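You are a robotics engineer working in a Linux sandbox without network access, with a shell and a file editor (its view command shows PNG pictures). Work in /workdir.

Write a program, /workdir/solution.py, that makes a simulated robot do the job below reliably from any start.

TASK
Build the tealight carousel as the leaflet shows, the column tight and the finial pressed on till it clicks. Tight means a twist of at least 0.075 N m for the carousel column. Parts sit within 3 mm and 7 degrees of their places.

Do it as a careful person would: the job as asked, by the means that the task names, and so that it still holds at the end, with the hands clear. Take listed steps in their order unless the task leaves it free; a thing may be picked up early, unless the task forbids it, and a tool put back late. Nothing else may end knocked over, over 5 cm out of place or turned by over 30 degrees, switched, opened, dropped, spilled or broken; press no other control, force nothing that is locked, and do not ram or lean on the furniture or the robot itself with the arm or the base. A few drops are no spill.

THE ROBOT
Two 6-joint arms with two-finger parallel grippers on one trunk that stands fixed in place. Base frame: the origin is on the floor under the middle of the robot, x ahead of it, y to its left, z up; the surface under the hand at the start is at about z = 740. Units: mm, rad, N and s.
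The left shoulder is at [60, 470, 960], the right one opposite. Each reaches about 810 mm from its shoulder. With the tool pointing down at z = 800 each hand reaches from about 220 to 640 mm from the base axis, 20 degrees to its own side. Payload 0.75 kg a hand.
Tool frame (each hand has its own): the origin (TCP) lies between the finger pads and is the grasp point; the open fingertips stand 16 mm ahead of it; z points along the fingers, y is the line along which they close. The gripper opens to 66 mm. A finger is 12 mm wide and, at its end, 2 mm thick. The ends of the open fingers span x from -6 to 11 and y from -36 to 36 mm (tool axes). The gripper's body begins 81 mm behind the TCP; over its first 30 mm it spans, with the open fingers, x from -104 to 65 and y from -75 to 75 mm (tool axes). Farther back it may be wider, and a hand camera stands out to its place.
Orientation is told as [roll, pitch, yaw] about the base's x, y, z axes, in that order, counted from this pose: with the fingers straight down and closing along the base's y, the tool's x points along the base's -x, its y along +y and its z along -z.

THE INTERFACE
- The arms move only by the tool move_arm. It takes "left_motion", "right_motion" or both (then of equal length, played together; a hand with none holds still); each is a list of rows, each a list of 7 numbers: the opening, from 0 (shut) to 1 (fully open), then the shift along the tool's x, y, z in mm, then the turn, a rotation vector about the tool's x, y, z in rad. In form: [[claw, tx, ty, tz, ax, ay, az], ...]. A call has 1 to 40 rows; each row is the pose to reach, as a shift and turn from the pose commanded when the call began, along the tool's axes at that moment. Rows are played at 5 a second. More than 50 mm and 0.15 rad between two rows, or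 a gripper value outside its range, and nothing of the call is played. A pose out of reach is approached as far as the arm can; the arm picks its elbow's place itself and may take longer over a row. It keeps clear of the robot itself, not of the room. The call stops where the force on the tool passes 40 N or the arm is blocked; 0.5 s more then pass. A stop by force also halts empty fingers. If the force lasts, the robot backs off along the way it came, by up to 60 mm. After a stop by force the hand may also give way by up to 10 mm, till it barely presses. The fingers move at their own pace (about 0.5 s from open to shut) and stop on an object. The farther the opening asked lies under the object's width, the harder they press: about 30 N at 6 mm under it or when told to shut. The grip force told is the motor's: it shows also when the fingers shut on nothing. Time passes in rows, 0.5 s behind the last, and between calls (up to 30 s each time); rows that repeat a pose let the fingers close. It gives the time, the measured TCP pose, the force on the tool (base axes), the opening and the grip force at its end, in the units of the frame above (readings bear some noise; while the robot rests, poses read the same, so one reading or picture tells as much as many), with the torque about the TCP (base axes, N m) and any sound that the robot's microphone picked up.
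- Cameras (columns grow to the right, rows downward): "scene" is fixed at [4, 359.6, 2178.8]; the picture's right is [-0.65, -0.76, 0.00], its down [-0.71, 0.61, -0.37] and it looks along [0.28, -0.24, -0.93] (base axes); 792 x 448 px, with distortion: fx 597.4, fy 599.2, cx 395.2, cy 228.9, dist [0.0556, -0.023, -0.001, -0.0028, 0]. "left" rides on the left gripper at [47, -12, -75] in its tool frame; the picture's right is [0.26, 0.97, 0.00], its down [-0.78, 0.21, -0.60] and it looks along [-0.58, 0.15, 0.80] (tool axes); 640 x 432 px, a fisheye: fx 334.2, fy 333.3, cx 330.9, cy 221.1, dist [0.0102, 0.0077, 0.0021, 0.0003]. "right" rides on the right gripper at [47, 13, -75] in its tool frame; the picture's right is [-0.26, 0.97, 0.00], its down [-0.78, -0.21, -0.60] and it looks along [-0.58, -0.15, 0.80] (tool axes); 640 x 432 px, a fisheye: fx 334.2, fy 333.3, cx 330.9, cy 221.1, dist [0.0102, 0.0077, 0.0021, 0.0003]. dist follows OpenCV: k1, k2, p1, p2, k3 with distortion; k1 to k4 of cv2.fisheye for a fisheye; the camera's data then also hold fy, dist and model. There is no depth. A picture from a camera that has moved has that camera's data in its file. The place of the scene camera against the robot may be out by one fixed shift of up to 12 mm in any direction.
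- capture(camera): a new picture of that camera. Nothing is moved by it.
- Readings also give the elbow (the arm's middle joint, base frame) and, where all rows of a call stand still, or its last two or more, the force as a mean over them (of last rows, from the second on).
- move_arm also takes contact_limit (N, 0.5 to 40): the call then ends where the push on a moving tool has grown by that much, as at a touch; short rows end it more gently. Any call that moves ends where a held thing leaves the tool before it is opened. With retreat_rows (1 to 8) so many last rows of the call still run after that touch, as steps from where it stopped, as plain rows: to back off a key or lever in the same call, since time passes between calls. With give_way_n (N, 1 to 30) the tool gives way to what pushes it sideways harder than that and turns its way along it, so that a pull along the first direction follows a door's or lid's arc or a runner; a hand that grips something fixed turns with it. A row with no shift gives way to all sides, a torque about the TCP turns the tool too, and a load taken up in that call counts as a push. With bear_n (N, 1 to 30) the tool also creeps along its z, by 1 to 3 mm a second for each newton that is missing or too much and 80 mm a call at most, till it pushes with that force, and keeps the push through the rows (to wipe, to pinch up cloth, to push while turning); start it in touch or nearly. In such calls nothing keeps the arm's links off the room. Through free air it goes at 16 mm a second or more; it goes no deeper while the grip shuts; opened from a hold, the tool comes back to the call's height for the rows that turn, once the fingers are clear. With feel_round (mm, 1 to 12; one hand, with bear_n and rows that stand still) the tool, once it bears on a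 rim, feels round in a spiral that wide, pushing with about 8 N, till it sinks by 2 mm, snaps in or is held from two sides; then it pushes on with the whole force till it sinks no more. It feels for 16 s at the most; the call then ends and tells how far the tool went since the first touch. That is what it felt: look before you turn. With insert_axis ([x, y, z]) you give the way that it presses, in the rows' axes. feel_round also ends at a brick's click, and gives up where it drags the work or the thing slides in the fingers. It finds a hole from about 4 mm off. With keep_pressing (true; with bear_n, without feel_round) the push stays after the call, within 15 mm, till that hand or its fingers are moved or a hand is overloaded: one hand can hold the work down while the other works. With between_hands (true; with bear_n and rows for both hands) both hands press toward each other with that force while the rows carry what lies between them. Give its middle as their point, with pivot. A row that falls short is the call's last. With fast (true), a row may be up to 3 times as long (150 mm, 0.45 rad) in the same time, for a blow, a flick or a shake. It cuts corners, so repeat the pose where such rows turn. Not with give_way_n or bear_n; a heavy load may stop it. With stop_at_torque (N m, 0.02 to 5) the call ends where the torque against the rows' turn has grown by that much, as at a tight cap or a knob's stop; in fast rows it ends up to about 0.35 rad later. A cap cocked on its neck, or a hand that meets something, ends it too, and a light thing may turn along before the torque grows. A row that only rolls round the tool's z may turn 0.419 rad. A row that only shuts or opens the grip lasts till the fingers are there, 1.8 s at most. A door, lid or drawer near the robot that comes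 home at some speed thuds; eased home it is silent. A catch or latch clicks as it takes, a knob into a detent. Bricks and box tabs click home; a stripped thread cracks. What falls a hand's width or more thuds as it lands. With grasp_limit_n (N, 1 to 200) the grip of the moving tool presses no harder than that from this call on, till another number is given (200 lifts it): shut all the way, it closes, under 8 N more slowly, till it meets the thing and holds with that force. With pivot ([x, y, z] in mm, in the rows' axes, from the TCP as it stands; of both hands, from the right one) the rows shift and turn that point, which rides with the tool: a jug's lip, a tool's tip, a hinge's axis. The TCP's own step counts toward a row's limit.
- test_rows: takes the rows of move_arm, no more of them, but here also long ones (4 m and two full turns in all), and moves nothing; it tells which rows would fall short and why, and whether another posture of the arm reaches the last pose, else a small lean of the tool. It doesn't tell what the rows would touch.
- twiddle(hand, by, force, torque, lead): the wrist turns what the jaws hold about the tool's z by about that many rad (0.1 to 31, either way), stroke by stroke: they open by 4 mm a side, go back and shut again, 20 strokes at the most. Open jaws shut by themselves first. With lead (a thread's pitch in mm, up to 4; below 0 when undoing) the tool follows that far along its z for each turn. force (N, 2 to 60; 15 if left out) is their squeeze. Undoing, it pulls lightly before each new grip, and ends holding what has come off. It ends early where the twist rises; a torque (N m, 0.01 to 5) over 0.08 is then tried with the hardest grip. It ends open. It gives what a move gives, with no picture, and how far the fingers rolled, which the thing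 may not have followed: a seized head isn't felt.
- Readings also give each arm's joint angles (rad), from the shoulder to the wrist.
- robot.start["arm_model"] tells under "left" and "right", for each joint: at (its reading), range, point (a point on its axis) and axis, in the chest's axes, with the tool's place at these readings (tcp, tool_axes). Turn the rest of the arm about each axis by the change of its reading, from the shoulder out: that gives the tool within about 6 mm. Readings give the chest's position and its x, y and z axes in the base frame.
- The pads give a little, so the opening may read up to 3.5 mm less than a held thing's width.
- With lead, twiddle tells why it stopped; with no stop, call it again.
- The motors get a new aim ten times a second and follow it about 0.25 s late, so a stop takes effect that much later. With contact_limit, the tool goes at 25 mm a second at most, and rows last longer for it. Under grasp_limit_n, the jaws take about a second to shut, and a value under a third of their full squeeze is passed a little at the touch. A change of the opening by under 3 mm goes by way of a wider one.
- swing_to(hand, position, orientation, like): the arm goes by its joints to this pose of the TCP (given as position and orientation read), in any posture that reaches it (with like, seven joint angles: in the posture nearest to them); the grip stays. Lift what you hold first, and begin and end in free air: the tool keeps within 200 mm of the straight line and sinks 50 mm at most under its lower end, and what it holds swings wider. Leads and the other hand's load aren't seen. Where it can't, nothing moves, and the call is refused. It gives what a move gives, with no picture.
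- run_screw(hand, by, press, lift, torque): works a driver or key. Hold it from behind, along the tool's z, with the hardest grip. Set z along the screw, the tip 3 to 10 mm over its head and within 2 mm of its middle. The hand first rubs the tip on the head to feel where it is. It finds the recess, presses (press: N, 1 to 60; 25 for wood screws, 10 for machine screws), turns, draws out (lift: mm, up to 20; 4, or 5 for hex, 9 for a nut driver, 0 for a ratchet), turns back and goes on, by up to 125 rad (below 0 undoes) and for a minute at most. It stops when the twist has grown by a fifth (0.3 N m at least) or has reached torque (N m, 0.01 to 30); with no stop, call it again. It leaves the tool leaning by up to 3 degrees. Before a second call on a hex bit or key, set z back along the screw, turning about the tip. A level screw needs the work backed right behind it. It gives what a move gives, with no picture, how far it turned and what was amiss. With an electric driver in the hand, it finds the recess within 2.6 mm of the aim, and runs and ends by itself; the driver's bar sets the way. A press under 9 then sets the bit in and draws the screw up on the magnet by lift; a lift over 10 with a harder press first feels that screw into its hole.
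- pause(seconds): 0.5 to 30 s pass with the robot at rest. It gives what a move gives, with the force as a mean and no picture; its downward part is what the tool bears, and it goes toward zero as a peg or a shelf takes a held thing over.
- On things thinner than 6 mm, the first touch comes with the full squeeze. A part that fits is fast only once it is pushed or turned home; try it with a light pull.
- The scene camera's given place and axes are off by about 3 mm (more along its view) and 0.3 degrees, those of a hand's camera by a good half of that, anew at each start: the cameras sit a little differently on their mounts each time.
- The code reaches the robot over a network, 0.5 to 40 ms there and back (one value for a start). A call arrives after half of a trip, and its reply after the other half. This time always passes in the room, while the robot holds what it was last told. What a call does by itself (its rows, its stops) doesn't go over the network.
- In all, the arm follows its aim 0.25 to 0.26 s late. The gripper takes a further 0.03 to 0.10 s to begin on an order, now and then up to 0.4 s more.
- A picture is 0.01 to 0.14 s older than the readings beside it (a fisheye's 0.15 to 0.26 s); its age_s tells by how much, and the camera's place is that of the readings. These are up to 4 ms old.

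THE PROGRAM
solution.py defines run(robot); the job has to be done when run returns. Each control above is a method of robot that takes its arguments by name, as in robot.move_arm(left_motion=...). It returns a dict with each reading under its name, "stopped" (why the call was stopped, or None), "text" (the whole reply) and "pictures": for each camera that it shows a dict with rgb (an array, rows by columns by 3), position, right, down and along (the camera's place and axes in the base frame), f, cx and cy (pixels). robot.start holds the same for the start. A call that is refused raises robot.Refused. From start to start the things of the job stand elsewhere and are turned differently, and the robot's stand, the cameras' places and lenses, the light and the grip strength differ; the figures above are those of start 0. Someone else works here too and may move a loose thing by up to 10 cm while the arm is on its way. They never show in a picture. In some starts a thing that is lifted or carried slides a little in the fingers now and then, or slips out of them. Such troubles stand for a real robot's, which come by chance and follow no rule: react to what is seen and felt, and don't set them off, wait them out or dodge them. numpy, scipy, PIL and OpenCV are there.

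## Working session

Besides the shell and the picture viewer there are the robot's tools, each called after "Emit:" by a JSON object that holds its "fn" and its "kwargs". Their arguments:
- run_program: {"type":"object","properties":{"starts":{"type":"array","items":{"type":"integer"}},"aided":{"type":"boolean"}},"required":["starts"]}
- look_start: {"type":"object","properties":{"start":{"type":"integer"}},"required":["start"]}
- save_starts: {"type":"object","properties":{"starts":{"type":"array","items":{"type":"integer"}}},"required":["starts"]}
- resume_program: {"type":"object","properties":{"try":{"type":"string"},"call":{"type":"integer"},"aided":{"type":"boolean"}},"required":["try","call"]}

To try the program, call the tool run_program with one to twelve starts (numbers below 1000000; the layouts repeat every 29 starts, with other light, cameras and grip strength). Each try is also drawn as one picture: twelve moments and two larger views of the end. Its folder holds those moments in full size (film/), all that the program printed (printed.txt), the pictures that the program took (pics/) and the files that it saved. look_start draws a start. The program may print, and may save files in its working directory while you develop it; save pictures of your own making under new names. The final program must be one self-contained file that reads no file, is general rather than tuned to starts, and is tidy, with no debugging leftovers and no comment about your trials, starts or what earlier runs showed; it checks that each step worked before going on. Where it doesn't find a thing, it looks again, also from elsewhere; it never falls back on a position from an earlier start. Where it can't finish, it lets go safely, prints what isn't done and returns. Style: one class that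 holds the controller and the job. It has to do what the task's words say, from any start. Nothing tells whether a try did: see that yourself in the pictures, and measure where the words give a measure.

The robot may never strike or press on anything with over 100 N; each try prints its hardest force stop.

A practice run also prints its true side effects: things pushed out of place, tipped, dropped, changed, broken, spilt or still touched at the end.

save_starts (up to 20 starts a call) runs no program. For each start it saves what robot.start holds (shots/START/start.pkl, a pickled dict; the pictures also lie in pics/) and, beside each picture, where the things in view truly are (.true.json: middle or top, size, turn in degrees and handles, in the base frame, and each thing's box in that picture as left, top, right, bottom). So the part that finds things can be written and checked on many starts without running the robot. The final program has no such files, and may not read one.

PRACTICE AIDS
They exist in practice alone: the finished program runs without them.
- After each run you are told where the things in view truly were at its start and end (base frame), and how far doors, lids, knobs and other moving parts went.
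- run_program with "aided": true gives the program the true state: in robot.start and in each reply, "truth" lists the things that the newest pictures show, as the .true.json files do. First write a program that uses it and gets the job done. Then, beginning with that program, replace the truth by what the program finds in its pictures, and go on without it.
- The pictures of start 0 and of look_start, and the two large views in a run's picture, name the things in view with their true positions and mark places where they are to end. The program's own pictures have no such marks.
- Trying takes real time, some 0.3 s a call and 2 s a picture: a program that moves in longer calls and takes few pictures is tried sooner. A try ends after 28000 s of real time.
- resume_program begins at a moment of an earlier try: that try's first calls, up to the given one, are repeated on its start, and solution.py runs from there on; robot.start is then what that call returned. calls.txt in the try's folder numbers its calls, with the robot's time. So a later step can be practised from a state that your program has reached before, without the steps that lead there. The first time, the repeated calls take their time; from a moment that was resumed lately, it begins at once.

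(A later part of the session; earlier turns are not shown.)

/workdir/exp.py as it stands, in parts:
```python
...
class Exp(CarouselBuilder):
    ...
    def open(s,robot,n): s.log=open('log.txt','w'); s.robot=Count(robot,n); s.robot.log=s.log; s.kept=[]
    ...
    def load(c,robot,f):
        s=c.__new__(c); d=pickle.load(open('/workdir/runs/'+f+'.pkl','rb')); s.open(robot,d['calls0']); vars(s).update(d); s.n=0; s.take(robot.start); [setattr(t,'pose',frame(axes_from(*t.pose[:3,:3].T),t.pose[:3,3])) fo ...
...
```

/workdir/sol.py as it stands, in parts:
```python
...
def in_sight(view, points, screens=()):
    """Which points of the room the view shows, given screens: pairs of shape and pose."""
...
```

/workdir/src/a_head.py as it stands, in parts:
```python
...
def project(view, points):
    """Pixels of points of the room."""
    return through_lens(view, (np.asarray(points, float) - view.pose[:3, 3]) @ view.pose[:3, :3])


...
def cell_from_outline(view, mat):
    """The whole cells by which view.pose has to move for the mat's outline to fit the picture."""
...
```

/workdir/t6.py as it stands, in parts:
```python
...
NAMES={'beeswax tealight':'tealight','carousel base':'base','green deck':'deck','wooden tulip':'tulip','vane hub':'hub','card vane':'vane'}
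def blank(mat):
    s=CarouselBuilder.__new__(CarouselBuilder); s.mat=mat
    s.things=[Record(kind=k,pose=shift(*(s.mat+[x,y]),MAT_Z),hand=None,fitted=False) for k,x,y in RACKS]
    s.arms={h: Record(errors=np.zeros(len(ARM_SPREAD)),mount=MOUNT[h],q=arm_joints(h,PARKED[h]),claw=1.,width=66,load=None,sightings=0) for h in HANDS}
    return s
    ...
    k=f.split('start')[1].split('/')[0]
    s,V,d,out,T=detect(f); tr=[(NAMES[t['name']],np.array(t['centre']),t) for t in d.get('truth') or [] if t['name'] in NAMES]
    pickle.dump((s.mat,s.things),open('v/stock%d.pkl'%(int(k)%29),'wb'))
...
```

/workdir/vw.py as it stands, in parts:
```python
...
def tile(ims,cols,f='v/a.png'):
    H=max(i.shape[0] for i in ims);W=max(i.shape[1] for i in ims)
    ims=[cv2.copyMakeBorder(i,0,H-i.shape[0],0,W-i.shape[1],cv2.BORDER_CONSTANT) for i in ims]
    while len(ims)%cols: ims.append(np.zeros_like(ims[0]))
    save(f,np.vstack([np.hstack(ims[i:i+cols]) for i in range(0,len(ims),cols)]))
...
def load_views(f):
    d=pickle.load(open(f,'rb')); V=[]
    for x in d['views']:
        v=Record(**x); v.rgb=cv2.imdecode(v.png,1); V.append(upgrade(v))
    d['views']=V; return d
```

Emit:
{"fn": "run_program", "kwargs": {"starts": [12,13,14,15,16,17,18,19,20]}}

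```text
start 12: the program ran to its end; ended at 60 s after 31 calls; force stops 0; side effects: none; picture: runs/030_start12/film.png
truly, at the start (base frame, mm): beeswax tealight middle [270.0, 267.0, 754.0], turned -66.0 degrees; beeswax tealight middle [324.0, 35.0, 756.0], turned 160.0 degrees; beeswax tealight middle [282.0, -73.0, 756.0], turned 78.0 degrees; beeswax tealight middle [309.0, -300.0, 756.0], turned -133.0 degrees; carousel base middle [498.0, -31.0, 764.0], turned -91.0 degrees; green deck middle [652.0, 312.0, 758.0], turned 144.0 degrees; wooden tulip middle [311.0, -234.0, 767.0], turned -171.0 degrees; wooden tulip middle [379.0, -374.0, 767.0], turned -80.0 degrees; wooden tulip middle [559.0, -146.0, 767.0], turned -97.0 degrees; vane hub middle [489.0, -455.0, 750.0], turned 18.0 degrees; card vane middle [280.0, 132.0, 758.0], turned 103.0 degrees; card vane middle [409.0, 418.0, 747.0], turned 15.0 degrees; card vane middle [441.0, 172.0, 755.0], turned -17.0 degrees; card vane middle [405.0, -195.0, 769.0], turned 0.0 degrees; card vane middle [501.0, -249.0, 762.0], turned 115.0 degrees; card vane middle [405.0, -315.0, 769.0], turned 0.0 degrees
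truly, at the end (base frame, mm): beeswax tealight middle [270.0, 267.0, 754.0], turned -66.0 degrees; beeswax tealight middle [324.0, 35.0, 756.0], turned 160.0 degrees; beeswax tealight middle [282.0, -73.0, 756.0], turned 78.0 degrees; beeswax tealight middle [309.0, -300.0, 756.0], turned -133.0 degrees; carousel base middle [498.0, -31.0, 764.0], turned -91.0 degrees; green deck middle [652.0, 312.0, 758.0], turned 144.0 degrees; wooden tulip middle [311.0, -234.0, 767.0], turned -171.0 degrees; wooden tulip middle [379.0, -374.0, 767.0], turned -80.0 degrees; wooden tulip middle [559.0, -146.0, 767.0], turned -97.0 degrees; vane hub middle [489.0, -455.0, 750.0], turned 18.0 degrees; card vane middle [280.0, 132.0, 758.0], turned 103.0 degrees; card vane middle [409.0, 418.0, 747.0], turned 15.0 degrees; card vane middle [441.0, 172.0, 755.0], turned -17.0 degrees; card vane middle [405.0, -195.0, 769.0], turned 0.0 degrees; card vane middle [501.0, -249.0, 762.0], turned 115.0 degrees; card vane middle [405.0, -315.0, 769.0], turned 0.0 degrees
end 31 60s cpu 5 {}

start 13: the program ran to its end; ended at 62 s after 32 calls; force stops 0; side effects: none; picture: runs/030_start13/film.png
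truly, at the start (base frame, mm): beeswax tealight middle [571.0, 305.0, 756.0], turned 143.0 degrees; beeswax tealight middle [462.0, 125.0, 756.0], turned 170.0 degrees; beeswax tealight middle [426.0, -134.0, 756.0], turned -160.0 degrees; beeswax tealight middle [323.0, 2.0, 756.0], turned 133.0 degrees; carousel base middle [484.0, 0.0, 764.0], turned -90.0 degrees; green deck middle [451.0, 447.0, 753.0], turned 175.0 degrees; wooden tulip middle [344.0, -212.0, 767.0], turned -28.0 degrees; wooden tulip middle [326.0, -329.0, 767.0], turned -108.0 degrees; wooden tulip middle [445.0, -188.0, 767.0], turned -161.0 degrees; vane hub middle [508.0, -163.0, 758.0], turned 167.0 degrees; card vane middle [298.0, 358.0, 753.0], turned 125.0 degrees; card vane middle [452.0, 217.0, 755.0], turned 48.0 degrees; card vane middle [283.0, 226.0, 753.0], turned 111.0 degrees; card vane middle [512.0, -276.0, 762.0], turned -98.0 degrees; card vane middle [509.0, -399.0, 751.0], turned -32.0 degrees; card vane middle [637.0, -333.0, 751.0], turned -151.0 degrees
truly, at the end (base frame, mm): beeswax tealight middle [571.0, 305.0, 756.0], turned 143.0 degrees; beeswax tealight middle [462.0, 125.0, 756.0], turned 170.0 degrees; beeswax tealight middle [426.0, -134.0, 756.0], turned -160.0 degrees; beeswax tealight middle [323.0, 2.0, 756.0], turned 133.0 degrees; carousel base middle [484.0, 0.0, 764.0], turned -90.0 degrees; green deck middle [451.0, 447.0, 753.0], turned 175.0 degrees; wooden tulip middle [344.0, -212.0, 767.0], turned -28.0 degrees; wooden tulip middle [326.0, -329.0, 767.0], turned -108.0 degrees; wooden tulip middle [445.0, -188.0, 767.0], turned -161.0 degrees; vane hub middle [508.0, -163.0, 758.0], turned 167.0 degrees; card vane middle [298.0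, 358.0, 753.0], turned 125.0 degrees; card vane middle [452.0, 217.0, 755.0], turned 48.0 degrees; card vane middle [283.0, 226.0, 753.0], turned 111.0 degrees; card vane middle [512.0, -276.0, 762.0], turned -98.0 degrees; card vane middle [509.0, -399.0, 751.0], turned -32.0 degrees; card vane middle [637.0, -333.0, 751.0], turned -151.0 degrees
end 32 62s cpu 5 {}

start 14: the program ran to its end; ended at 72 s after 35 calls; force stops 0; side effects: none; picture: runs/030_start14/film.png
truly, at the start (base frame, mm): beeswax tealight middle [616.0, -112.0, 756.0], turned -180.0 degrees; beeswax tealight middle [308.0, 254.0, 756.0], turned -157.0 degrees; beeswax tealight middle [324.0, -135.0, 756.0], turned -70.0 degrees; beeswax tealight middle [307.0, -52.0, 756.0], turned -15.0 degrees; carousel base middle [484.0, -100.0, 764.0], turned -90.0 degrees; green deck middle [453.0, 55.0, 761.0], turned 4.0 degrees; wooden tulip middle [657.0, -386.0, 759.0], turned 149.0 degrees; wooden tulip middle [643.0, -470.0, 759.0], turned 5.0 degrees; wooden tulip middle [287.0, -372.0, 767.0], turned 113.0 degrees; vane hub middle [523.0, -255.0, 758.0], turned -2.0 degrees; card vane middle [405.0, 215.0, 769.0], turned 0.0 degrees; card vane middle [286.0, 72.0, 752.0], turned 55.0 degrees; card vane middle [429.0, 299.0, 751.0], turned -137.0 degrees; card vane middle [436.0, -267.0, 762.0], turned -16.0 degrees; card vane middle [322.0, -479.0, 761.0], turned 145.0 degrees; card vane middle [489.0, -523.0, 751.0], turned 70.0 degrees
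truly, at the end (base frame, mm): beeswax tealight middle [616.0, -112.0, 756.0], turned -180.0 degrees; beeswax tealight middle [308.0, 254.0, 756.0], turned -157.0 degrees; beeswax tealight middle [324.0, -135.0, 756.0], turned -70.0 degrees; beeswax tealight middle [307.0, -52.0, 756.0], turned -15.0 degrees; carousel base middle [484.0, -100.0, 764.0], turned -90.0 degrees; green deck middle [453.0, 55.0, 761.0], turned 4.0 degrees; wooden tulip middle [657.0, -386.0, 759.0], turned 149.0 degrees; wooden tulip middle [643.0, -470.0, 759.0], turned 5.0 degrees; wooden tulip middle [287.0, -372.0, 767.0], turned 113.0 degrees; vane hub middle [523.0, -255.0, 758.0], turned -2.0 degrees; card vane middle [405.0, 215.0, 769.0], turned 0.0 degrees; card vane middle [286.0, 72.0, 752.0], turned 55.0 degrees; card vane middle [429.0, 299.0, 751.0], turned -137.0 degrees; card vane middle [436.0, -267.0, 762.0], turned -16.0 degrees; card vane middle [322.0, -479.0, 761.0], turned 145.0 degrees; card vane middle [489.0, -523.0, 751.0], turned 70.0 degrees
end 35 71s cpu 5 {}

start 15: the program ran to its end; ended at 63 s after 32 calls; force stops 0; side effects: none; picture: runs/030_start15/film.png
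truly, at the start (base frame, mm): beeswax tealight middle [538.0, 152.0, 756.0], turned 111.0 degrees; beeswax tealight middle [552.0, -122.0, 756.0], turned -87.0 degrees; beeswax tealight middle [437.0, 132.0, 756.0], turned 136.0 degrees; beeswax tealight middle [547.0, -252.0, 756.0], turned 2.0 degrees; carousel base middle [534.0, 0.0, 764.0], turned -90.0 degrees; green deck middle [352.0, 301.0, 761.0], turned -99.0 degrees; wooden tulip middle [557.0, -335.0, 767.0], turned -32.0 degrees; wooden tulip middle [454.0, -353.0, 767.0], turned -156.0 degrees; wooden tulip middle [470.0, -204.0, 767.0], turned 156.0 degrees; vane hub middle [633.0, -156.0, 758.0], turned -116.0 degrees; card vane middle [716.0, 337.0, 751.0], turned -8.0 degrees; card vane middle [544.0, 414.0, 754.0], turned -12.0 degrees; card vane middle [479.0, 237.0, 755.0], turned -13.0 degrees; card vane middle [708.0, -295.0, 751.0], turned -24.0 degrees; card vane middle [393.0, -229.0, 764.0], turned -76.0 degrees; card vane middle [351.0, -84.0, 753.0], turned 124.0 degrees
truly, at the end (base frame, mm): beeswax tealight middle [538.0, 152.0, 756.0], turned 111.0 degrees; beeswax tealight middle [552.0, -122.0, 756.0], turned -87.0 degrees; beeswax tealight middle [437.0, 132.0, 756.0], turned 136.0 degrees; beeswax tealight middle [547.0, -252.0, 756.0], turned 2.0 degrees; carousel base middle [534.0, 0.0, 764.0], turned -90.0 degrees; green deck middle [352.0, 301.0, 761.0], turned -99.0 degrees; wooden tulip middle [557.0, -335.0, 767.0], turned -32.0 degrees; wooden tulip middle [454.0, -353.0, 767.0], turned -156.0 degrees; wooden tulip middle [470.0, -204.0, 767.0], turned 156.0 degrees; vane hub middle [633.0, -156.0, 758.0], turned -116.0 degrees; card vane middle [716.0,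 337.0, 751.0], turned -8.0 degrees; card vane middle [544.0, 414.0, 754.0], turned -12.0 degrees; card vane middle [479.0, 237.0, 755.0], turned -13.0 degrees; card vane middle [708.0, -295.0, 751.0], turned -24.0 degrees; card vane middle [393.0, -229.0, 764.0], turned -76.0 degrees; card vane middle [351.0, -84.0, 753.0], turned 124.0 degrees
end 32 62s cpu 5 {}

start 16: the program ran to its end; ended at 61 s after 31 calls; force stops 0; side effects: none; picture: runs/030_start16/film.png
truly, at the start (base frame, mm): beeswax tealight middle [308.0, 300.0, 756.0], turned -169.0 degrees; beeswax tealight middle [348.0, 66.0, 756.0], turned 56.0 degrees; beeswax tealight middle [324.0, -35.0, 756.0], turned -70.0 degrees; beeswax tealight middle [514.0, -249.0, 756.0], turned -98.0 degrees; carousel base middle [484.0, 0.0, 764.0], turned -90.0 degrees; green deck middle [613.0, 356.0, 761.0], turned 139.0 degrees; wooden tulip middle [593.0, -386.0, 767.0], turned -40.0 degrees; wooden tulip middle [477.0, -306.0, 767.0], turned -95.0 degrees; wooden tulip middle [500.0, -357.0, 767.0], turned 93.0 degrees; vane hub middle [624.0, -320.0, 758.0], turned -169.0 degrees; card vane middle [430.0, 227.0, 762.0], turned 80.0 degrees; card vane middle [271.0, 182.0, 754.0], turned 68.0 degrees; card vane middle [334.0, 405.0, 751.0], turned 116.0 degrees; card vane middle [440.0, -157.0, 762.0], turned -44.0 degrees; card vane middle [385.0, -364.0, 753.0], turned -120.0 degrees; card vane middle [286.0, -277.0, 752.0], turned -80.0 degrees
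truly, at the end (base frame, mm): beeswax tealight middle [308.0, 300.0, 756.0], turned -169.0 degrees; beeswax tealight middle [348.0, 66.0, 756.0], turned 56.0 degrees; beeswax tealight middle [324.0, -35.0, 756.0], turned -70.0 degrees; beeswax tealight middle [514.0, -249.0, 756.0], turned -98.0 degrees; carousel base middle [484.0, 0.0, 764.0], turned -90.0 degrees; green deck middle [613.0, 356.0, 761.0], turned 139.0 degrees; wooden tulip middle [593.0, -386.0, 767.0], turned -40.0 degrees; wooden tulip middle [477.0, -306.0, 767.0], turned -95.0 degrees; wooden tulip middle [500.0, -357.0, 767.0], turned 93.0 degrees; vane hub middle [624.0, -320.0, 758.0], turned -169.0 degrees; card vane middle [430.0, 227.0, 762.0], turned 80.0 degrees; card vane middle [271.0, 182.0, 754.0], turned 68.0 degrees; card vane middle [334.0, 405.0, 751.0], turned 116.0 degrees; card vane middle [440.0, -157.0, 762.0], turned -44.0 degrees; card vane middle [385.0, -364.0, 753.0], turned -120.0 degrees; card vane middle [286.0, -277.0, 752.0], turned -80.0 degrees
end 31 60s cpu 5 {}

start 17: the program ran to its end; ended at 62 s after 33 calls; force stops 0; side effects: none; picture: runs/030_start17/film.png
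truly, at the start (base frame, mm): beeswax tealight middle [551.0, 284.0, 756.0], turned -106.0 degrees; beeswax tealight middle [367.0, 215.0, 756.0], turned 166.0 degrees; beeswax tealight middle [553.0, 173.0, 756.0], turned 168.0 degrees; beeswax tealight middle [537.0, -206.0, 756.0], turned 77.0 degrees; carousel base middle [534.0, 0.0, 764.0], turned -90.0 degrees; green deck middle [643.0, 410.0, 758.0], turned 109.0 degrees; wooden tulip middle [401.0, -370.0, 767.0], turned 36.0 degrees; wooden tulip middle [555.0, -156.0, 767.0], turned 134.0 degrees; wooden tulip middle [551.0, -340.0, 767.0], turned -65.0 degrees; vane hub middle [632.0, -163.0, 758.0], turned -52.0 degrees; card vane middle [519.0, 433.0, 747.0], turned 40.0 degrees; card vane middle [348.0, 300.0, 752.0], turned 15.0 degrees; card vane middle [464.0, 153.0, 760.0], turned 82.0 degrees; card vane middle [374.0, -203.0, 761.0], turned -125.0 degrees; card vane middle [392.0, -305.0, 763.0], turned -34.0 degrees; card vane middle [548.0, -427.0, 749.0], turned 133.0 degrees
truly, at the end (base frame, mm): beeswax tealight middle [551.0, 284.0, 756.0], turned -106.0 degrees; beeswax tealight middle [553.0, 173.0, 756.0], turned 168.0 degrees; beeswax tealight middle [537.0, -206.0, 756.0], turned 77.0 degrees; carousel base middle [534.0, 0.0, 764.0], turned -90.0 degrees; green deck middle [643.0, 410.0, 758.0], turned 109.0 degrees; wooden tulip middle [401.0, -370.0, 767.0], turned 36.0 degrees; wooden tulip middle [555.0, -156.0, 767.0], turned 134.0 degrees; wooden tulip middle [551.0, -340.0, 767.0], turned -65.0 degrees; vane hub middle [632.0, -163.0, 758.0], turned -52.0 degrees; card vane middle [519.0, 433.0, 747.0], turned 40.0 degrees; card vane middle [348.0, 300.0, 752.0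], turned 15.0 degrees; card vane middle [464.0, 153.0, 760.0], turned 82.0 degrees; card vane middle [374.0, -203.0, 761.0], turned -125.0 degrees; card vane middle [392.0, -305.0, 763.0], turned -34.0 degrees; card vane middle [548.0, -427.0, 749.0], turned 133.0 degrees; carousel column middle [619.0, 150.0, 808.0], turned -90.0 degrees
end 33 62s cpu 5 {}

start 18: the program ran to its end; ended at 60 s after 31 calls; force stops 0; side effects: none; picture: runs/030_start18/film.png
truly, at the start (base frame, mm): beeswax tealight middle [484.0, 128.0, 756.0], turned 2.0 degrees; beeswax tealight middle [290.0, 184.0, 756.0], turned -173.0 degrees; beeswax tealight middle [341.0, -159.0, 756.0], turned 101.0 degrees; beeswax tealight middle [286.0, -144.0, 756.0], turned 86.0 degrees; carousel base middle [485.0, -22.0, 764.0], turned -90.0 degrees; green deck middle [626.0, 373.0, 760.0], turned -3.0 degrees; wooden tulip middle [628.0, -306.0, 767.0], turned -163.0 degrees; wooden tulip middle [390.0, -162.0, 767.0], turned -142.0 degrees; wooden tulip middle [526.0, -279.0, 767.0], turned -104.0 degrees; vane hub middle [597.0, -200.0, 758.0], turned 171.0 degrees; card vane middle [449.0, 319.0, 762.0], turned 20.0 degrees; card vane middle [309.0, 342.0, 753.0], turned 94.0 degrees; card vane middle [407.0, 173.0, 769.0], turned 0.0 degrees; card vane middle [474.0, -183.0, 762.0], turned 179.0 degrees; card vane middle [294.0, -292.0, 755.0], turned -109.0 degrees; card vane middle [630.0, -384.0, 758.0], turned -34.0 degrees
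truly, at the end (base frame, mm): beeswax tealight middle [484.0, 128.0, 756.0], turned 2.0 degrees; beeswax tealight middle [290.0, 184.0, 756.0], turned -173.0 degrees; beeswax tealight middle [341.0, -159.0, 756.0], turned 101.0 degrees; beeswax tealight middle [286.0, -144.0, 756.0], turned 86.0 degrees; carousel base middle [485.0, -22.0, 764.0], turned -90.0 degrees; green deck middle [626.0, 373.0, 760.0], turned -3.0 degrees; wooden tulip middle [628.0, -306.0, 767.0], turned -163.0 degrees; wooden tulip middle [390.0, -162.0, 767.0], turned -142.0 degrees; wooden tulip middle [526.0, -279.0, 767.0], turned -104.0 degrees; vane hub middle [597.0, -200.0, 758.0], turned 171.0 degrees; card vane middle [449.0, 319.0, 762.0], turned 20.0 degrees; card vane middle [309.0, 342.0, 753.0], turned 94.0 degrees; card vane middle [407.0, 173.0, 769.0], turned 0.0 degrees; card vane middle [474.0, -183.0, 762.0], turned 179.0 degrees; card vane middle [294.0, -292.0, 755.0], turned -109.0 degrees; card vane middle [630.0, -384.0, 758.0], turned -34.0 degrees
end 31 60s cpu 5 {}

start 19: the program ran to its end; ended at 60 s after 31 calls; force stops 0; side effects: none; picture: runs/030_start19/film.png
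truly, at the start (base frame, mm): beeswax tealight middle [298.0, 27.0, 756.0], turned 91.0 degrees; beeswax tealight middle [290.0, 200.0, 756.0], turned 17.0 degrees; beeswax tealight middle [324.0, -35.0, 756.0], turned -70.0 degrees; beeswax tealight middle [410.0, 167.0, 756.0], turned -63.0 degrees; carousel base middle [507.0, 7.0, 764.0], turned -94.0 degrees; green deck middle [549.0, 270.0, 761.0], turned -91.0 degrees; wooden tulip middle [301.0, -323.0, 767.0], turned -71.0 degrees; wooden tulip middle [613.0, -303.0, 767.0], turned 120.0 degrees; wooden tulip middle [357.0, -152.0, 767.0], turned -8.0 degrees; vane hub middle [575.0, -192.0, 758.0], turned 54.0 degrees; card vane middle [405.0, 315.0, 769.0], turned 0.0 degrees; card vane middle [519.0, 415.0, 747.0], turned 167.0 degrees; card vane middle [401.0, 407.0, 751.0], turned 134.0 degrees; card vane middle [405.0, -195.0, 769.0], turned 0.0 degrees; card vane middle [574.0, -416.0, 751.0], turned 36.0 degrees; card vane middle [278.0, -152.0, 751.0], turned 57.0 degrees
truly, at the end (base frame, mm): beeswax tealight middle [298.0, 27.0, 756.0], turned 91.0 degrees; beeswax tealight middle [290.0, 200.0, 756.0], turned 17.0 degrees; beeswax tealight middle [324.0, -35.0, 756.0], turned -70.0 degrees; beeswax tealight middle [410.0, 167.0, 756.0], turned -63.0 degrees; carousel base middle [507.0, 7.0, 764.0], turned -94.0 degrees; green deck middle [549.0, 270.0, 761.0], turned -91.0 degrees; wooden tulip middle [301.0, -323.0, 767.0], turned -71.0 degrees; wooden tulip middle [613.0, -303.0, 767.0], turned 120.0 degrees; wooden tulip middle [357.0, -152.0, 767.0], turned -8.0 degrees; vane hub middle [575.0, -192.0, 758.0], turned 54.0 degrees; card vane middle [405.0, 315.0, 769.0], turned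 0.0 degrees; card vane middle [519.0, 415.0, 747.0], turned 167.0 degrees; card vane middle [401.0, 407.0, 751.0], turned 134.0 degrees; card vane middle [405.0, -195.0, 769.0], turned 0.0 degrees; card vane middle [574.0, -416.0, 751.0], turned 36.0 degrees; card vane middle [278.0, -152.0, 751.0], turned 57.0 degrees
end 31 60s cpu 5 {}

start 20: the program ran to its end; ended at 70 s after 34 calls; force stops 0; side effects: none; picture: runs/030_start20/film.png
truly, at the start (base frame, mm): beeswax tealight middle [317.0, 77.0, 753.0], turned -98.0 degrees; beeswax tealight middle [334.0, -113.0, 756.0], turned -101.0 degrees; beeswax tealight middle [482.0, 80.0, 756.0], turned -116.0 degrees; beeswax tealight middle [383.0, 77.0, 756.0], turned -142.0 degrees; carousel base middle [521.0, -74.0, 764.0], turned 90.0 degrees; green deck middle [670.0, 256.0, 761.0], turned -102.0 degrees; wooden tulip middle [608.0, -224.0, 767.0], turned 40.0 degrees; wooden tulip middle [652.0, -348.0, 767.0], turned -86.0 degrees; wooden tulip middle [492.0, -219.0, 767.0], turned 42.0 degrees; vane hub middle [549.0, -217.0, 758.0], turned -14.0 degrees; card vane middle [498.0, 307.0, 752.0], turned -81.0 degrees; card vane middle [478.0, 187.0, 755.0], turned 69.0 degrees; card vane middle [389.0, 353.0, 751.0], turned 127.0 degrees; card vane middle [617.0, -452.0, 752.0], turned -164.0 degrees; card vane middle [505.0, -438.0, 752.0], turned -34.0 degrees; card vane middle [335.0, -348.0, 758.0], turned 98.0 degrees
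truly, at the end (base frame, mm): beeswax tealight middle [317.0, 77.0, 753.0], turned -98.0 degrees; beeswax tealight middle [334.0, -113.0, 756.0], turned -101.0 degrees; beeswax tealight middle [482.0, 80.0, 756.0], turned -116.0 degrees; beeswax tealight middle [383.0, 77.0, 756.0], turned -142.0 degrees; carousel base middle [521.0, -74.0, 764.0], turned 90.0 degrees; green deck middle [670.0, 256.0, 761.0], turned -102.0 degrees; wooden tulip middle [608.0, -224.0, 767.0], turned 40.0 degrees; wooden tulip middle [652.0, -348.0, 767.0], turned -86.0 degrees; wooden tulip middle [492.0, -219.0, 767.0], turned 42.0 degrees; vane hub middle [549.0, -217.0, 758.0], turned -14.0 degrees; card vane middle [498.0, 307.0, 752.0], turned -81.0 degrees; card vane middle [478.0, 187.0, 755.0], turned 69.0 degrees; card vane middle [389.0, 353.0, 751.0], turned 127.0 degrees; card vane middle [617.0, -452.0, 752.0], turned -164.0 degrees; card vane middle [505.0, -438.0, 752.0], turned -34.0 degrees; card vane middle [335.0, -348.0, 758.0], turned 98.0 degrees
end 34 69s cpu 5 {}
```

Emit:
{"fn": "run_program", "kwargs": {"starts": [21,22,23,24,25,26,27,28]}}

```text
start 21: the program ran to its end; ended at 59 s after 31 calls; force stops 0; side effects: none; picture: runs/031_start21/film.png
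truly, at the start (base frame, mm): beeswax tealight middle [270.0, 87.0, 754.0], turned 58.0 degrees; beeswax tealight middle [492.0, -212.0, 756.0], turned -42.0 degrees; beeswax tealight middle [370.0, 73.0, 756.0], turned 24.0 degrees; beeswax tealight middle [307.0, -317.0, 756.0], turned -57.0 degrees; carousel base middle [529.0, 16.0, 764.0], turned 89.0 degrees; green deck middle [435.0, 428.0, 757.0], turned 17.0 degrees; wooden tulip middle [603.0, -431.0, 759.0], turned 110.0 degrees; wooden tulip middle [650.0, -368.0, 759.0], turned 120.0 degrees; wooden tulip middle [604.0, -158.0, 767.0], turned -86.0 degrees; vane hub middle [748.0, -250.0, 750.0], turned 59.0 degrees; card vane middle [517.0, 291.0, 762.0], turned -10.0 degrees; card vane middle [404.0, 255.0, 769.0], turned 0.0 degrees; card vane middle [353.0, 173.0, 759.0], turned -18.0 degrees; card vane middle [405.0, -195.0, 769.0], turned 0.0 degrees; card vane middle [366.0, -437.0, 750.0], turned -157.0 degrees; card vane middle [493.0, -280.0, 762.0], turned 2.0 degrees
truly, at the end (base frame, mm): beeswax tealight middle [270.0, 87.0, 754.0], turned 58.0 degrees; beeswax tealight middle [492.0, -212.0, 756.0], turned -42.0 degrees; beeswax tealight middle [370.0, 73.0, 756.0], turned 24.0 degrees; beeswax tealight middle [307.0, -317.0, 756.0], turned -57.0 degrees; carousel base middle [529.0, 16.0, 764.0], turned 89.0 degrees; green deck middle [435.0, 428.0, 757.0], turned 17.0 degrees; wooden tulip middle [603.0, -431.0, 759.0], turned 110.0 degrees; wooden tulip middle [650.0, -368.0, 759.0], turned 120.0 degrees; wooden tulip middle [604.0, -158.0, 767.0], turned -86.0 degrees; vane hub middle [748.0, -250.0, 750.0], turned 59.0 degrees; card vane middle [517.0, 291.0, 762.0],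 turned -10.0 degrees; card vane middle [404.0, 255.0, 769.0], turned 0.0 degrees; card vane middle [353.0, 173.0, 759.0], turned -18.0 degrees; card vane middle [405.0, -195.0, 769.0], turned 0.0 degrees; card vane middle [366.0, -437.0, 750.0], turned -157.0 degrees; card vane middle [493.0, -280.0, 762.0], turned 2.0 degrees
end 31 59s cpu 6 {}

start 22: the program ran to its end; ended at 60 s after 31 calls; force stops 0; side effects: none; picture: runs/031_start22/film.png
truly, at the start (base frame, mm): beeswax tealight middle [315.0, 259.0, 756.0], turned -15.0 degrees; beeswax tealight middle [291.0, 32.0, 756.0], turned -152.0 degrees; beeswax tealight middle [342.0, -129.0, 756.0], turned 49.0 degrees; beeswax tealight middle [299.0, 139.0, 756.0], turned -45.0 degrees; carousel base middle [507.0, 22.0, 764.0], turned 97.0 degrees; green deck middle [554.0, 245.0, 761.0], turned -90.0 degrees; wooden tulip middle [307.0, -345.0, 767.0], turned 1.0 degrees; wooden tulip middle [492.0, -243.0, 767.0], turned -13.0 degrees; wooden tulip middle [641.0, -274.0, 759.0], turned -115.0 degrees; vane hub middle [597.0, -181.0, 758.0], turned -161.0 degrees; card vane middle [358.0, 398.0, 751.0], turned -142.0 degrees; card vane middle [405.0, 255.0, 769.0], turned 0.0 degrees; card vane middle [405.0, 195.0, 769.0], turned 0.0 degrees; card vane middle [458.0, -144.0, 762.0], turned -35.0 degrees; card vane middle [422.0, -406.0, 748.0], turned 177.0 degrees; card vane middle [597.0, -396.0, 748.0], turned -167.0 degrees
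truly, at the end (base frame, mm): beeswax tealight middle [315.0, 259.0, 756.0], turned -15.0 degrees; beeswax tealight middle [291.0, 32.0, 756.0], turned -152.0 degrees; beeswax tealight middle [342.0, -129.0, 756.0], turned 49.0 degrees; beeswax tealight middle [299.0, 139.0, 756.0], turned -45.0 degrees; carousel base middle [507.0, 22.0, 764.0], turned 97.0 degrees; green deck middle [554.0, 245.0, 761.0], turned -90.0 degrees; wooden tulip middle [307.0, -345.0, 767.0], turned 1.0 degrees; wooden tulip middle [492.0, -243.0, 767.0], turned -13.0 degrees; wooden tulip middle [641.0, -274.0, 759.0], turned -115.0 degrees; vane hub middle [597.0, -181.0, 758.0], turned -161.0 degrees; card vane middle [358.0, 398.0, 751.0], turned -142.0 degrees; card vane middle [405.0, 255.0, 769.0], turned 0.0 degrees; card vane middle [405.0, 195.0, 769.0], turned 0.0 degrees; card vane middle [458.0, -144.0, 762.0], turned -35.0 degrees; card vane middle [422.0, -406.0, 748.0], turned 177.0 degrees; card vane middle [597.0, -396.0, 748.0], turned -167.0 degrees
end 31 60s cpu 6 {}

start 23: the program ran to its end; ended at 64 s after 32 calls; force stops 0; side effects: none; picture: runs/031_start23/film.png
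truly, at the start (base frame, mm): beeswax tealight middle [282.0, 18.0, 756.0], turned -121.0 degrees; beeswax tealight middle [300.0, 239.0, 756.0], turned -162.0 degrees; beeswax tealight middle [330.0, -381.0, 756.0], turned 69.0 degrees; beeswax tealight middle [274.0, -156.0, 755.0], turned -58.0 degrees; carousel base middle [484.0, -50.0, 764.0], turned -90.0 degrees; green deck middle [451.0, 143.0, 761.0], turned -91.0 degrees; wooden tulip middle [522.0, -325.0, 767.0], turned -179.0 degrees; wooden tulip middle [621.0, -253.0, 767.0], turned 142.0 degrees; wooden tulip middle [417.0, -299.0, 767.0], turned -118.0 degrees; vane hub middle [508.0, -505.0, 750.0], turned 37.0 degrees; card vane middle [495.0, 317.0, 752.0], turned -100.0 degrees; card vane middle [313.0, 117.0, 757.0], turned 3.0 degrees; card vane middle [592.0, 268.0, 762.0], turned -165.0 degrees; card vane middle [321.0, -253.0, 762.0], turned -76.0 degrees; card vane middle [443.0, -193.0, 762.0], turned 36.0 degrees; card vane middle [663.0, -335.0, 747.0], turned -112.0 degrees
truly, at the end (base frame, mm): beeswax tealight middle [282.0, 18.0, 756.0], turned -121.0 degrees; beeswax tealight middle [300.0, 239.0, 756.0], turned -162.0 degrees; beeswax tealight middle [330.0, -381.0, 756.0], turned 69.0 degrees; beeswax tealight middle [274.0, -156.0, 755.0], turned -58.0 degrees; carousel base middle [484.0, -50.0, 764.0], turned -90.0 degrees; green deck middle [451.0, 143.0, 761.0], turned -91.0 degrees; wooden tulip middle [522.0, -325.0, 767.0], turned -179.0 degrees; wooden tulip middle [621.0, -253.0, 767.0], turned 142.0 degrees; wooden tulip middle [417.0, -299.0, 767.0], turned -118.0 degrees; vane hub middle [508.0, -505.0, 750.0], turned 37.0 degrees; card vane middle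 [495.0, 317.0, 752.0], turned -100.0 degrees; card vane middle [313.0, 117.0, 757.0], turned 3.0 degrees; card vane middle [592.0, 268.0, 762.0], turned -165.0 degrees; card vane middle [321.0, -253.0, 762.0], turned -76.0 degrees; card vane middle [443.0, -193.0, 762.0], turned 36.0 degrees; card vane middle [663.0, -335.0, 747.0], turned -112.0 degrees
end 32 64s cpu 6 {}

start 24: the program ran to its end; ended at 60 s after 32 calls; force stops 0; side effects: none; picture: runs/031_start24/film.png
truly, at the start (base frame, mm): beeswax tealight middle [343.0, -179.0, 756.0], turned 93.0 degrees; beeswax tealight middle [562.0, 152.0, 756.0], turned 82.0 degrees; beeswax tealight middle [374.0, -35.0, 756.0], turned -70.0 degrees; beeswax tealight middle [655.0, -189.0, 756.0], turned -178.0 degrees; carousel base middle [534.0, 0.0, 764.0], turned -90.0 degrees; green deck middle [467.0, 458.0, 753.0], turned 119.0 degrees; wooden tulip middle [715.0, -344.0, 759.0], turned 81.0 degrees; wooden tulip middle [699.0, -313.0, 759.0], turned -84.0 degrees; wooden tulip middle [540.0, -432.0, 759.0], turned 22.0 degrees; vane hub middle [547.0, -177.0, 758.0], turned 167.0 degrees; card vane middle [372.0, 204.0, 762.0], turned -94.0 degrees; card vane middle [604.0, 406.0, 751.0], turned -97.0 degrees; card vane middle [560.0, 278.0, 762.0], turned 52.0 degrees; card vane middle [455.0, -195.0, 769.0], turned 0.0 degrees; card vane middle [582.0, -320.0, 762.0], turned -88.0 degrees; card vane middle [362.0, -315.0, 761.0], turned -29.0 degrees
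truly, at the end (base frame, mm): beeswax tealight middle [343.0, -179.0, 756.0], turned 93.0 degrees; beeswax tealight middle [562.0, 152.0, 756.0], turned 82.0 degrees; beeswax tealight middle [374.0, -35.0, 756.0], turned -70.0 degrees; beeswax tealight middle [655.0, -189.0, 756.0], turned -178.0 degrees; carousel base middle [534.0, 0.0, 764.0], turned -90.0 degrees; green deck middle [467.0, 458.0, 753.0], turned 119.0 degrees; wooden tulip middle [715.0, -344.0, 759.0], turned 81.0 degrees; wooden tulip middle [699.0, -313.0, 759.0], turned -84.0 degrees; wooden tulip middle [540.0, -432.0, 759.0], turned 22.0 degrees; vane hub middle [547.0, -177.0, 758.0], turned 167.0 degrees; card vane middle [372.0, 204.0, 762.0], turned -94.0 degrees; card vane middle [604.0, 406.0, 751.0], turned -97.0 degrees; card vane middle [560.0, 278.0, 762.0], turned 52.0 degrees; card vane middle [455.0, -195.0, 769.0], turned 0.0 degrees; card vane middle [582.0, -320.0, 762.0], turned -88.0 degrees; card vane middle [362.0, -315.0, 761.0], turned -29.0 degrees
end 32 60s cpu 5 {}

start 25: the program ran to its end; ended at 61 s after 31 calls; force stops 0; side effects: none; picture: runs/031_start25/film.png
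truly, at the start (base frame, mm): beeswax tealight middle [309.0, -107.0, 756.0], turned 18.0 degrees; beeswax tealight middle [343.0, 107.0, 756.0], turned 9.0 degrees; beeswax tealight middle [315.0, -1.0, 756.0], turned 80.0 degrees; beeswax tealight middle [510.0, -280.0, 756.0], turned 176.0 degrees; carousel base middle [484.0, 0.0, 764.0], turned -90.0 degrees; green deck middle [487.0, 246.0, 761.0], turned 159.0 degrees; wooden tulip middle [335.0, -330.0, 767.0], turned 118.0 degrees; wooden tulip middle [620.0, -23.0, 767.0], turned -31.0 degrees; wooden tulip middle [640.0, -265.0, 759.0], turned -175.0 degrees; vane hub middle [491.0, -364.0, 758.0], turned -167.0 degrees; card vane middle [424.0, 398.0, 751.0], turned 144.0 degrees; card vane middle [307.0, 191.0, 760.0], turned 8.0 degrees; card vane middle [478.0, 129.0, 762.0], turned 177.0 degrees; card vane middle [290.0, -213.0, 753.0], turned -124.0 degrees; card vane middle [453.0, -192.0, 762.0], turned 68.0 degrees; card vane middle [629.0, -389.0, 751.0], turned -79.0 degrees
truly, at the end (base frame, mm): beeswax tealight middle [309.0, -107.0, 756.0], turned 18.0 degrees; beeswax tealight middle [343.0, 107.0, 756.0], turned 9.0 degrees; beeswax tealight middle [315.0, -1.0, 756.0], turned 80.0 degrees; beeswax tealight middle [510.0, -280.0, 756.0], turned 176.0 degrees; carousel base middle [484.0, 0.0, 764.0], turned -90.0 degrees; green deck middle [487.0, 246.0, 761.0], turned 159.0 degrees; wooden tulip middle [335.0, -330.0, 767.0], turned 118.0 degrees; wooden tulip middle [620.0, -23.0, 767.0], turned -31.0 degrees; wooden tulip middle [640.0, -265.0, 759.0], turned -175.0 degrees; vane hub middle [491.0, -364.0, 758.0], turned -167.0 degrees; card vane middle [424.0, 398.0, 751.0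], turned 144.0 degrees; card vane middle [307.0, 191.0, 760.0], turned 8.0 degrees; card vane middle [478.0, 129.0, 762.0], turned 177.0 degrees; card vane middle [290.0, -213.0, 753.0], turned -124.0 degrees; card vane middle [453.0, -192.0, 762.0], turned 68.0 degrees; card vane middle [629.0, -389.0, 751.0], turned -79.0 degrees
end 31 60s cpu 6 {}

start 26: the program ran to its end; ended at 68 s after 34 calls; force stops 0; side effects: none; picture: runs/031_start26/film.png
truly, at the start (base frame, mm): beeswax tealight middle [496.0, -185.0, 756.0], turned -17.0 degrees; beeswax tealight middle [363.0, -79.0, 756.0], turned -89.0 degrees; beeswax tealight middle [319.0, 209.0, 754.0], turned -61.0 degrees; beeswax tealight middle [368.0, -378.0, 756.0], turned 96.0 degrees; carousel base middle [534.0, -50.0, 764.0], turned -90.0 degrees; green deck middle [683.0, 316.0, 760.0], turned -22.0 degrees; wooden tulip middle [703.0, -405.0, 759.0], turned -77.0 degrees; wooden tulip middle [607.0, -478.0, 759.0], turned 161.0 degrees; wooden tulip middle [598.0, -445.0, 759.0], turned 143.0 degrees; vane hub middle [553.0, -342.0, 758.0], turned -39.0 degrees; card vane middle [430.0, 339.0, 752.0], turned -170.0 degrees; card vane middle [421.0, 93.0, 762.0], turned 4.0 degrees; card vane middle [577.0, 392.0, 747.0], turned 61.0 degrees; card vane middle [604.0, -227.0, 762.0], turned 124.0 degrees; card vane middle [350.0, -270.0, 762.0], turned 74.0 degrees; card vane middle [470.0, -369.0, 762.0], turned -95.0 degrees
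truly, at the end (base frame, mm): beeswax tealight middle [496.0, -185.0, 756.0], turned -17.0 degrees; beeswax tealight middle [363.0, -79.0, 756.0], turned -89.0 degrees; beeswax tealight middle [319.0, 209.0, 754.0], turned -61.0 degrees; beeswax tealight middle [368.0, -378.0, 756.0], turned 96.0 degrees; carousel base middle [534.0, -50.0, 764.0], turned -90.0 degrees; green deck middle [683.0, 316.0, 760.0], turned -22.0 degrees; wooden tulip middle [703.0, -405.0, 759.0], turned -77.0 degrees; wooden tulip middle [607.0, -478.0, 759.0], turned 161.0 degrees; wooden tulip middle [598.0, -445.0, 759.0], turned 143.0 degrees; vane hub middle [553.0, -342.0, 758.0], turned -39.0 degrees; card vane middle [430.0, 339.0, 752.0], turned -170.0 degrees; card vane middle [421.0, 93.0, 762.0], turned 4.0 degrees; card vane middle [577.0, 392.0, 747.0], turned 61.0 degrees; card vane middle [604.0, -227.0, 762.0], turned 124.0 degrees; card vane middle [350.0, -270.0, 762.0], turned 74.0 degrees; card vane middle [470.0, -369.0, 762.0], turned -95.0 degrees
end 34 67s cpu 6 {}

start 27: the program ran to its end; ended at 59 s after 31 calls; force stops 0; side effects: none; picture: runs/031_start27/film.png
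truly, at the start (base frame, mm): beeswax tealight middle [284.0, 127.0, 756.0], turned 175.0 degrees; beeswax tealight middle [330.0, -27.0, 756.0], turned 123.0 degrees; beeswax tealight middle [311.0, -357.0, 756.0], turned -16.0 degrees; beeswax tealight middle [347.0, 80.0, 756.0], turned 157.0 degrees; carousel base middle [484.0, 0.0, 764.0], turned -90.0 degrees; green deck middle [468.0, 221.0, 761.0], turned 10.0 degrees; wooden tulip middle [667.0, -237.0, 759.0], turned 82.0 degrees; wooden tulip middle [617.0, -18.0, 767.0], turned 166.0 degrees; wooden tulip middle [519.0, -298.0, 767.0], turned -108.0 degrees; vane hub middle [598.0, -192.0, 758.0], turned -179.0 degrees; card vane middle [421.0, 410.0, 748.0], turned -2.0 degrees; card vane middle [556.0, 399.0, 751.0], turned -92.0 degrees; card vane middle [302.0, 286.0, 752.0], turned -6.0 degrees; card vane middle [286.0, -264.0, 758.0], turned 85.0 degrees; card vane middle [473.0, -137.0, 762.0], turned -35.0 degrees; card vane middle [433.0, -393.0, 751.0], turned -58.0 degrees
truly, at the end (base frame, mm): beeswax tealight middle [284.0, 127.0, 756.0], turned 175.0 degrees; beeswax tealight middle [330.0, -27.0, 756.0], turned 123.0 degrees; beeswax tealight middle [311.0, -357.0, 756.0], turned -16.0 degrees; beeswax tealight middle [347.0, 80.0, 756.0], turned 157.0 degrees; carousel base middle [484.0, 0.0, 764.0], turned -90.0 degrees; green deck middle [468.0, 221.0, 761.0], turned 10.0 degrees; wooden tulip middle [667.0, -237.0, 759.0], turned 82.0 degrees; wooden tulip middle [617.0, -18.0, 767.0], turned 166.0 degrees; wooden tulip middle [519.0, -298.0, 767.0], turned -108.0 degrees; vane hub middle [598.0, -192.0, 758.0], turned -179.0 degrees; card vane middle [421.0, 410.0,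 748.0], turned -2.0 degrees; card vane middle [556.0, 399.0, 751.0], turned -92.0 degrees; card vane middle [302.0, 286.0, 752.0], turned -6.0 degrees; card vane middle [286.0, -264.0, 758.0], turned 85.0 degrees; card vane middle [473.0, -137.0, 762.0], turned -35.0 degrees; card vane middle [433.0, -393.0, 751.0], turned -58.0 degrees
end 31 59s cpu 5 {}

start 28: the program ran to its end; ended at 74 s after 35 calls; force stops 0; side effects: none; picture: runs/031_start28/film.png
truly, at the start (base frame, mm): beeswax tealight middle [603.0, -110.0, 756.0], turned -48.0 degrees; beeswax tealight middle [273.0, -99.0, 755.0], turned -141.0 degrees; beeswax tealight middle [280.0, -281.0, 756.0], turned -55.0 degrees; beeswax tealight middle [295.0, -196.0, 756.0], turned -125.0 degrees; carousel base middle [465.0, -86.0, 764.0], turned -6.0 degrees; green deck middle [557.0, 313.0, 758.0], turned -62.0 degrees; wooden tulip middle [318.0, -436.0, 767.0], turned 178.0 degrees; wooden tulip middle [638.0, -443.0, 759.0], turned 73.0 degrees; wooden tulip middle [412.0, -470.0, 767.0], turned 164.0 degrees; vane hub middle [483.0, -494.0, 757.0], turned -57.0 degrees; card vane middle [524.0, 144.0, 762.0], turned 155.0 degrees; card vane middle [430.0, 234.0, 762.0], turned 90.0 degrees; card vane middle [287.0, 148.0, 752.0], turned -74.0 degrees; card vane middle [533.0, -340.0, 757.0], turned -153.0 degrees; card vane middle [405.0, -355.0, 769.0], turned 0.0 degrees; card vane middle [405.0, -415.0, 769.0], turned 0.0 degrees
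truly, at the end (base frame, mm): beeswax tealight middle [603.0, -110.0, 756.0], turned -48.0 degrees; beeswax tealight middle [273.0, -99.0, 755.0], turned -141.0 degrees; beeswax tealight middle [280.0, -281.0, 756.0], turned -55.0 degrees; beeswax tealight middle [295.0, -196.0, 756.0], turned -125.0 degrees; carousel base middle [465.0, -86.0, 764.0], turned -6.0 degrees; green deck middle [557.0, 313.0, 758.0], turned -62.0 degrees; wooden tulip middle [318.0, -436.0, 767.0], turned 178.0 degrees; wooden tulip middle [638.0, -443.0, 759.0], turned 73.0 degrees; wooden tulip middle [412.0, -470.0, 767.0], turned 164.0 degrees; vane hub middle [483.0, -494.0, 757.0], turned -57.0 degrees; card vane middle [524.0, 144.0, 762.0], turned 155.0 degrees; card vane middle [430.0, 234.0, 762.0], turned 90.0 degrees; card vane middle [287.0, 148.0, 752.0], turned -74.0 degrees; card vane middle [533.0, -340.0, 757.0], turned -153.0 degrees; card vane middle [405.0, -355.0, 769.0], turned 0.0 degrees; card vane middle [405.0, -415.0, 769.0], turned 0.0 degrees
end 35 73s cpu 5 {}
```

```bash
cd /workdir && python3 - <<'E'
s=open('t6.py').read()
s=s.replace("for t in d.get('truth') or [] if","for t in truth(k) if").replace("def blank","import json\ndef truth(k): return json.load(open('shots/%d/pics/000_scene.true.json'%(int(k)%29)))['things']\ndef blank")
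open('t6.py','w').write(s)
E
(python3 t6.py 030 12 13 14 15 16 17 18 19 20 > v/f1.txt; cp v/a.png v/f1.png) & (sleep 1; python3 t6.py 031 21 22 23 24 25 26 27 28 > v/f2.txt; cp v/a.png v/f2.png); wait; cat v/f1.txt v/f2.txt
```

```text
12 14  [] 12s
13 14  [] 13s
14 14  ['column'] 13s
15 14  ['vane'] 15s
16 14 ba51(e39 t0/0 a0.31 s0.85) te87(e37 t0/0 a0.90 s0.90) te56(e1 t0/0 a0.61 s0.52) de61(e45 t0/0 a0.45 s0.84) co49(e0 t0/0 a0.39 s0.62) va82(e39 t39/37 a0.77 s0.88) va55(e1 t87/88 a0.65 s0.46) ['tealight', 'finial', 'vane'] 19s
17 14  [] 11s
18 14 ba75(e28 t0/0 a0.61 s0.92) te80(e28 t0/0 a0.76 s0.86) te63(e29 t0/0 a0.67 s0.61) de63(e26 t4/10 a0.48 s0.83) hu94(e27 t0/0 a0.94 s0.94) tu84(e27 t0/0 a0.79 s0.92) tu77(e27 t0/0 a0.81 s0.74) tu80(e28 t0/0 a0.74 s0.89) co57(e0 t0/0 a0.68 s0.49) va89(e29 t33/34 a0.95 s0.85) va85(e26 t89/89 a0.85 s0.85) va84(e28 t86/88 a0.82 s0.86) va66(e9 t31/31 a0.69 s0.65) va50(e18 t70/88 a0.48 s0.54) ['tealight', 'finial', 'vane'] 22s
19 14  [] 11s
20 14  [] 11s
21 14 hu48(e929 t4/0 a0.25 s0.94) co52(e0 t0/0 a0.38 s0.71) [] 12s
22 14  [] 13s
23 14 te56(e3 t4/25 a0.51 s0.63) hu56(e2 t6/0 a0.36 s0.87) [] 13s
24 14 co45(e0 t0/0 a0.30 s0.67) [] 13s
25 14 co42(e0 t0/0 a0.33 s0.55) [] 12s
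26 14  [] 11s
27 14 hu53(e1 t0/0 a0.31 s0.91) [] 12s
28 14  [] 11s
```

```bash
cd /workdir && cat runs/030_start16/log.txt runs/030_start18/log.txt; cat > t9.py <<'E'
from vw import *
import sys,glob
ims=[]
for k in sys.argv[1:]:
  fs=sorted(glob.glob('runs/03[01]_start%s/v0*.pkl'%k))
  for i,f in enumerate(fs):
    d=load_views(f); v=d['views'][0]; a=d['arms'][v.hand]
    print(k,v.hand,v.on_grid,'%.0f'%getattr(v,'surprise',-1),(getattr(v,'miss',np.zeros(6))*[1,1,1,57,57,57]).round(1),cell_from_outline(v,d['mat']),d['mat'].round())
    if i in (0,1,7,8):
      im=v.rgb.copy(); P=np.array([(x,y,748) for x in np.linspace(-174,174,40) for y in (-390,390)]+[(x,y,748) for y in np.linspace(-390,390,80) for x in (-174,174)])+[*d['mat'],0]; P=P[in_sight(v,P)]
      for u in project(v,P): cv2.circle(im,(int(u[0]*16),int(u[1]*16)),24,(255,0,0),-1,cv2.LINE_AA,4)
      ims.append(cv2.resize(im,None,fx=.7,fy=.7,interpolation=cv2.INTER_AREA))
tile(ims,4)
E
python3 t9.py 16 18
```

```text
6/13s   (off grid) 626.1021955314865
8/16s   (off grid) 615.2142786782034
10/19s   (off grid) 421.4177158044789
12/22s   (off grid) 2130.61570088386
14/27s   (surprise 379) [  0.6 -36.5   1.    0.4   0.7  -0.3]
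16/31s   (off grid) 790.9080947186652
31/60s survey x....x.xxxxxxx
6/12s   (surprise 181) [ -1.9 -21.2  -0.9   0.3   0.1   0.1]
8/16s   (surprise 115) [-9.9 -7.   1.6 -0.4 -0.4  0.1]
10/19s   (off grid) 
12/22s   (off grid) 698.2568231936938
14/27s   (off grid) 1667.9657147087487
16/31s   (off grid) 848.6905355883819
31/60s survey xxx....xxxxxxx
16 left True 16 [ 3.9 41.6 -1.9 -2.6  2.  -1. ] [0. 0.] [457.  -2.]
16 left False 626 [ -3.4 -40.3  -1.4  -0.5   0.3  -0. ] [  0. -40.] [457.  -2.]
16 left False 615 [  0.8 -42.5  -0.6  -0.4   0.    0. ] [  0. -40.] [457.  -2.]
16 left False 421 [  6.9 -40.8   0.   -0.3   0.3  -0. ] [  0. -40.] [457.  -2.]
16 left False 2131 [  2.9 -38.3  -0.3   0.1  -0.2  -0.1] [  0. -40.] [457.  -2.]
16 left True 379 [  0.6 -36.5   1.    0.3   0.7  -0.3] [0. 0.] [457.  -2.]
16 left False 791 [-16.5   2.9  -8.2   1.3   2.7  -1.6] [-40.   0.] [457.  -2.]
16 right True 2 [ 3.3 -7.7 -0.2  0.8  2.3 -3.9] [0. 0.] [457.  -2.]
16 right True 3 [-1.5 -1.1 -0.9  0.3 -0.1 -0. ] [0. 0.] [457.  -2.]
16 right True 4 [-1.4  0.2 -0.7  0.3 -0.  -0. ] [0. 0.] [457.  -2.]
16 right True 7 [-0.1  2.2  0.1  0.1 -0.1 -0.2] [0. 0.] [457.  -2.]
16 right True 1 [ 0.4 -0.2  0.2  0.  -0.1  0.1] [0. 0.] [457.  -2.]
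16 right True 7 [ 0.7  1.4  0.  -0.3 -0.1 -0. ] [0. 0.] [457.  -2.]
16 right True 3 [-0.1  0.2 -0.5 -0.2  0.  -0. ] [0. 0.] [457.  -2.]
18 left True 3 [-6.9  7.4 -0.4  0.4 -3.3 -0.3] [0. 0.] [452. -29.]
18 left True 181 [ -1.9 -21.2  -0.9   0.3   0.1   0.1] [0. 0.] [452. -29.]
18 left True 115 [-9.9 -7.   1.6 -0.4 -0.3  0.1] [0. 0.] [452. -29.]
18 left False -1 [0. 0. 0. 0. 0. 0.] [0. 0.] [452. -29.]
18 left False 698 [  4.1 -21.6   7.3  -0.1   0.1  -0.1] [  0. -20.] [452. -29.]
18 left False 1668 [ 22.2 -19.3   4.7   0.3   0.2  -0.5] [20.  0.] [452. -29.]
18 left False 849 [21.3 -4.2 -1.8  0.2  0.  -0.8] [20.  0.] [452. -29.]
18 right True 2 [-7.2 -6.  -2.3  2.1 -0.7 -2.5] [0. 0.] [452. -29.]
18 right True 1 [-1.  -1.  -0.6  0.1  0.1 -0. ] [0. 0.] [452. -29.]
18 right True 0 [-0.2  0.2 -0.5 -0.   0.1  0. ] [0. 0.] [452. -29.]
18 right True 1 [ 0.1  0.7 -0.3  0.1 -0.1 -0.1] [0. 0.] [452. -29.]
18 right True 2 [ 0.6 -0.1 -0.2  0.1 -0.   0. ] [0. 0.] [452. -29.]
18 right True 3 [ 0.6  0.7  0.4 -0.1  0.1  0.1] [0. 0.] [452. -29.]
18 right True 2 [-0.2  0.3 -0.3 -0.1 -0.1 -0.1] [0. 0.] [452. -29.]
```

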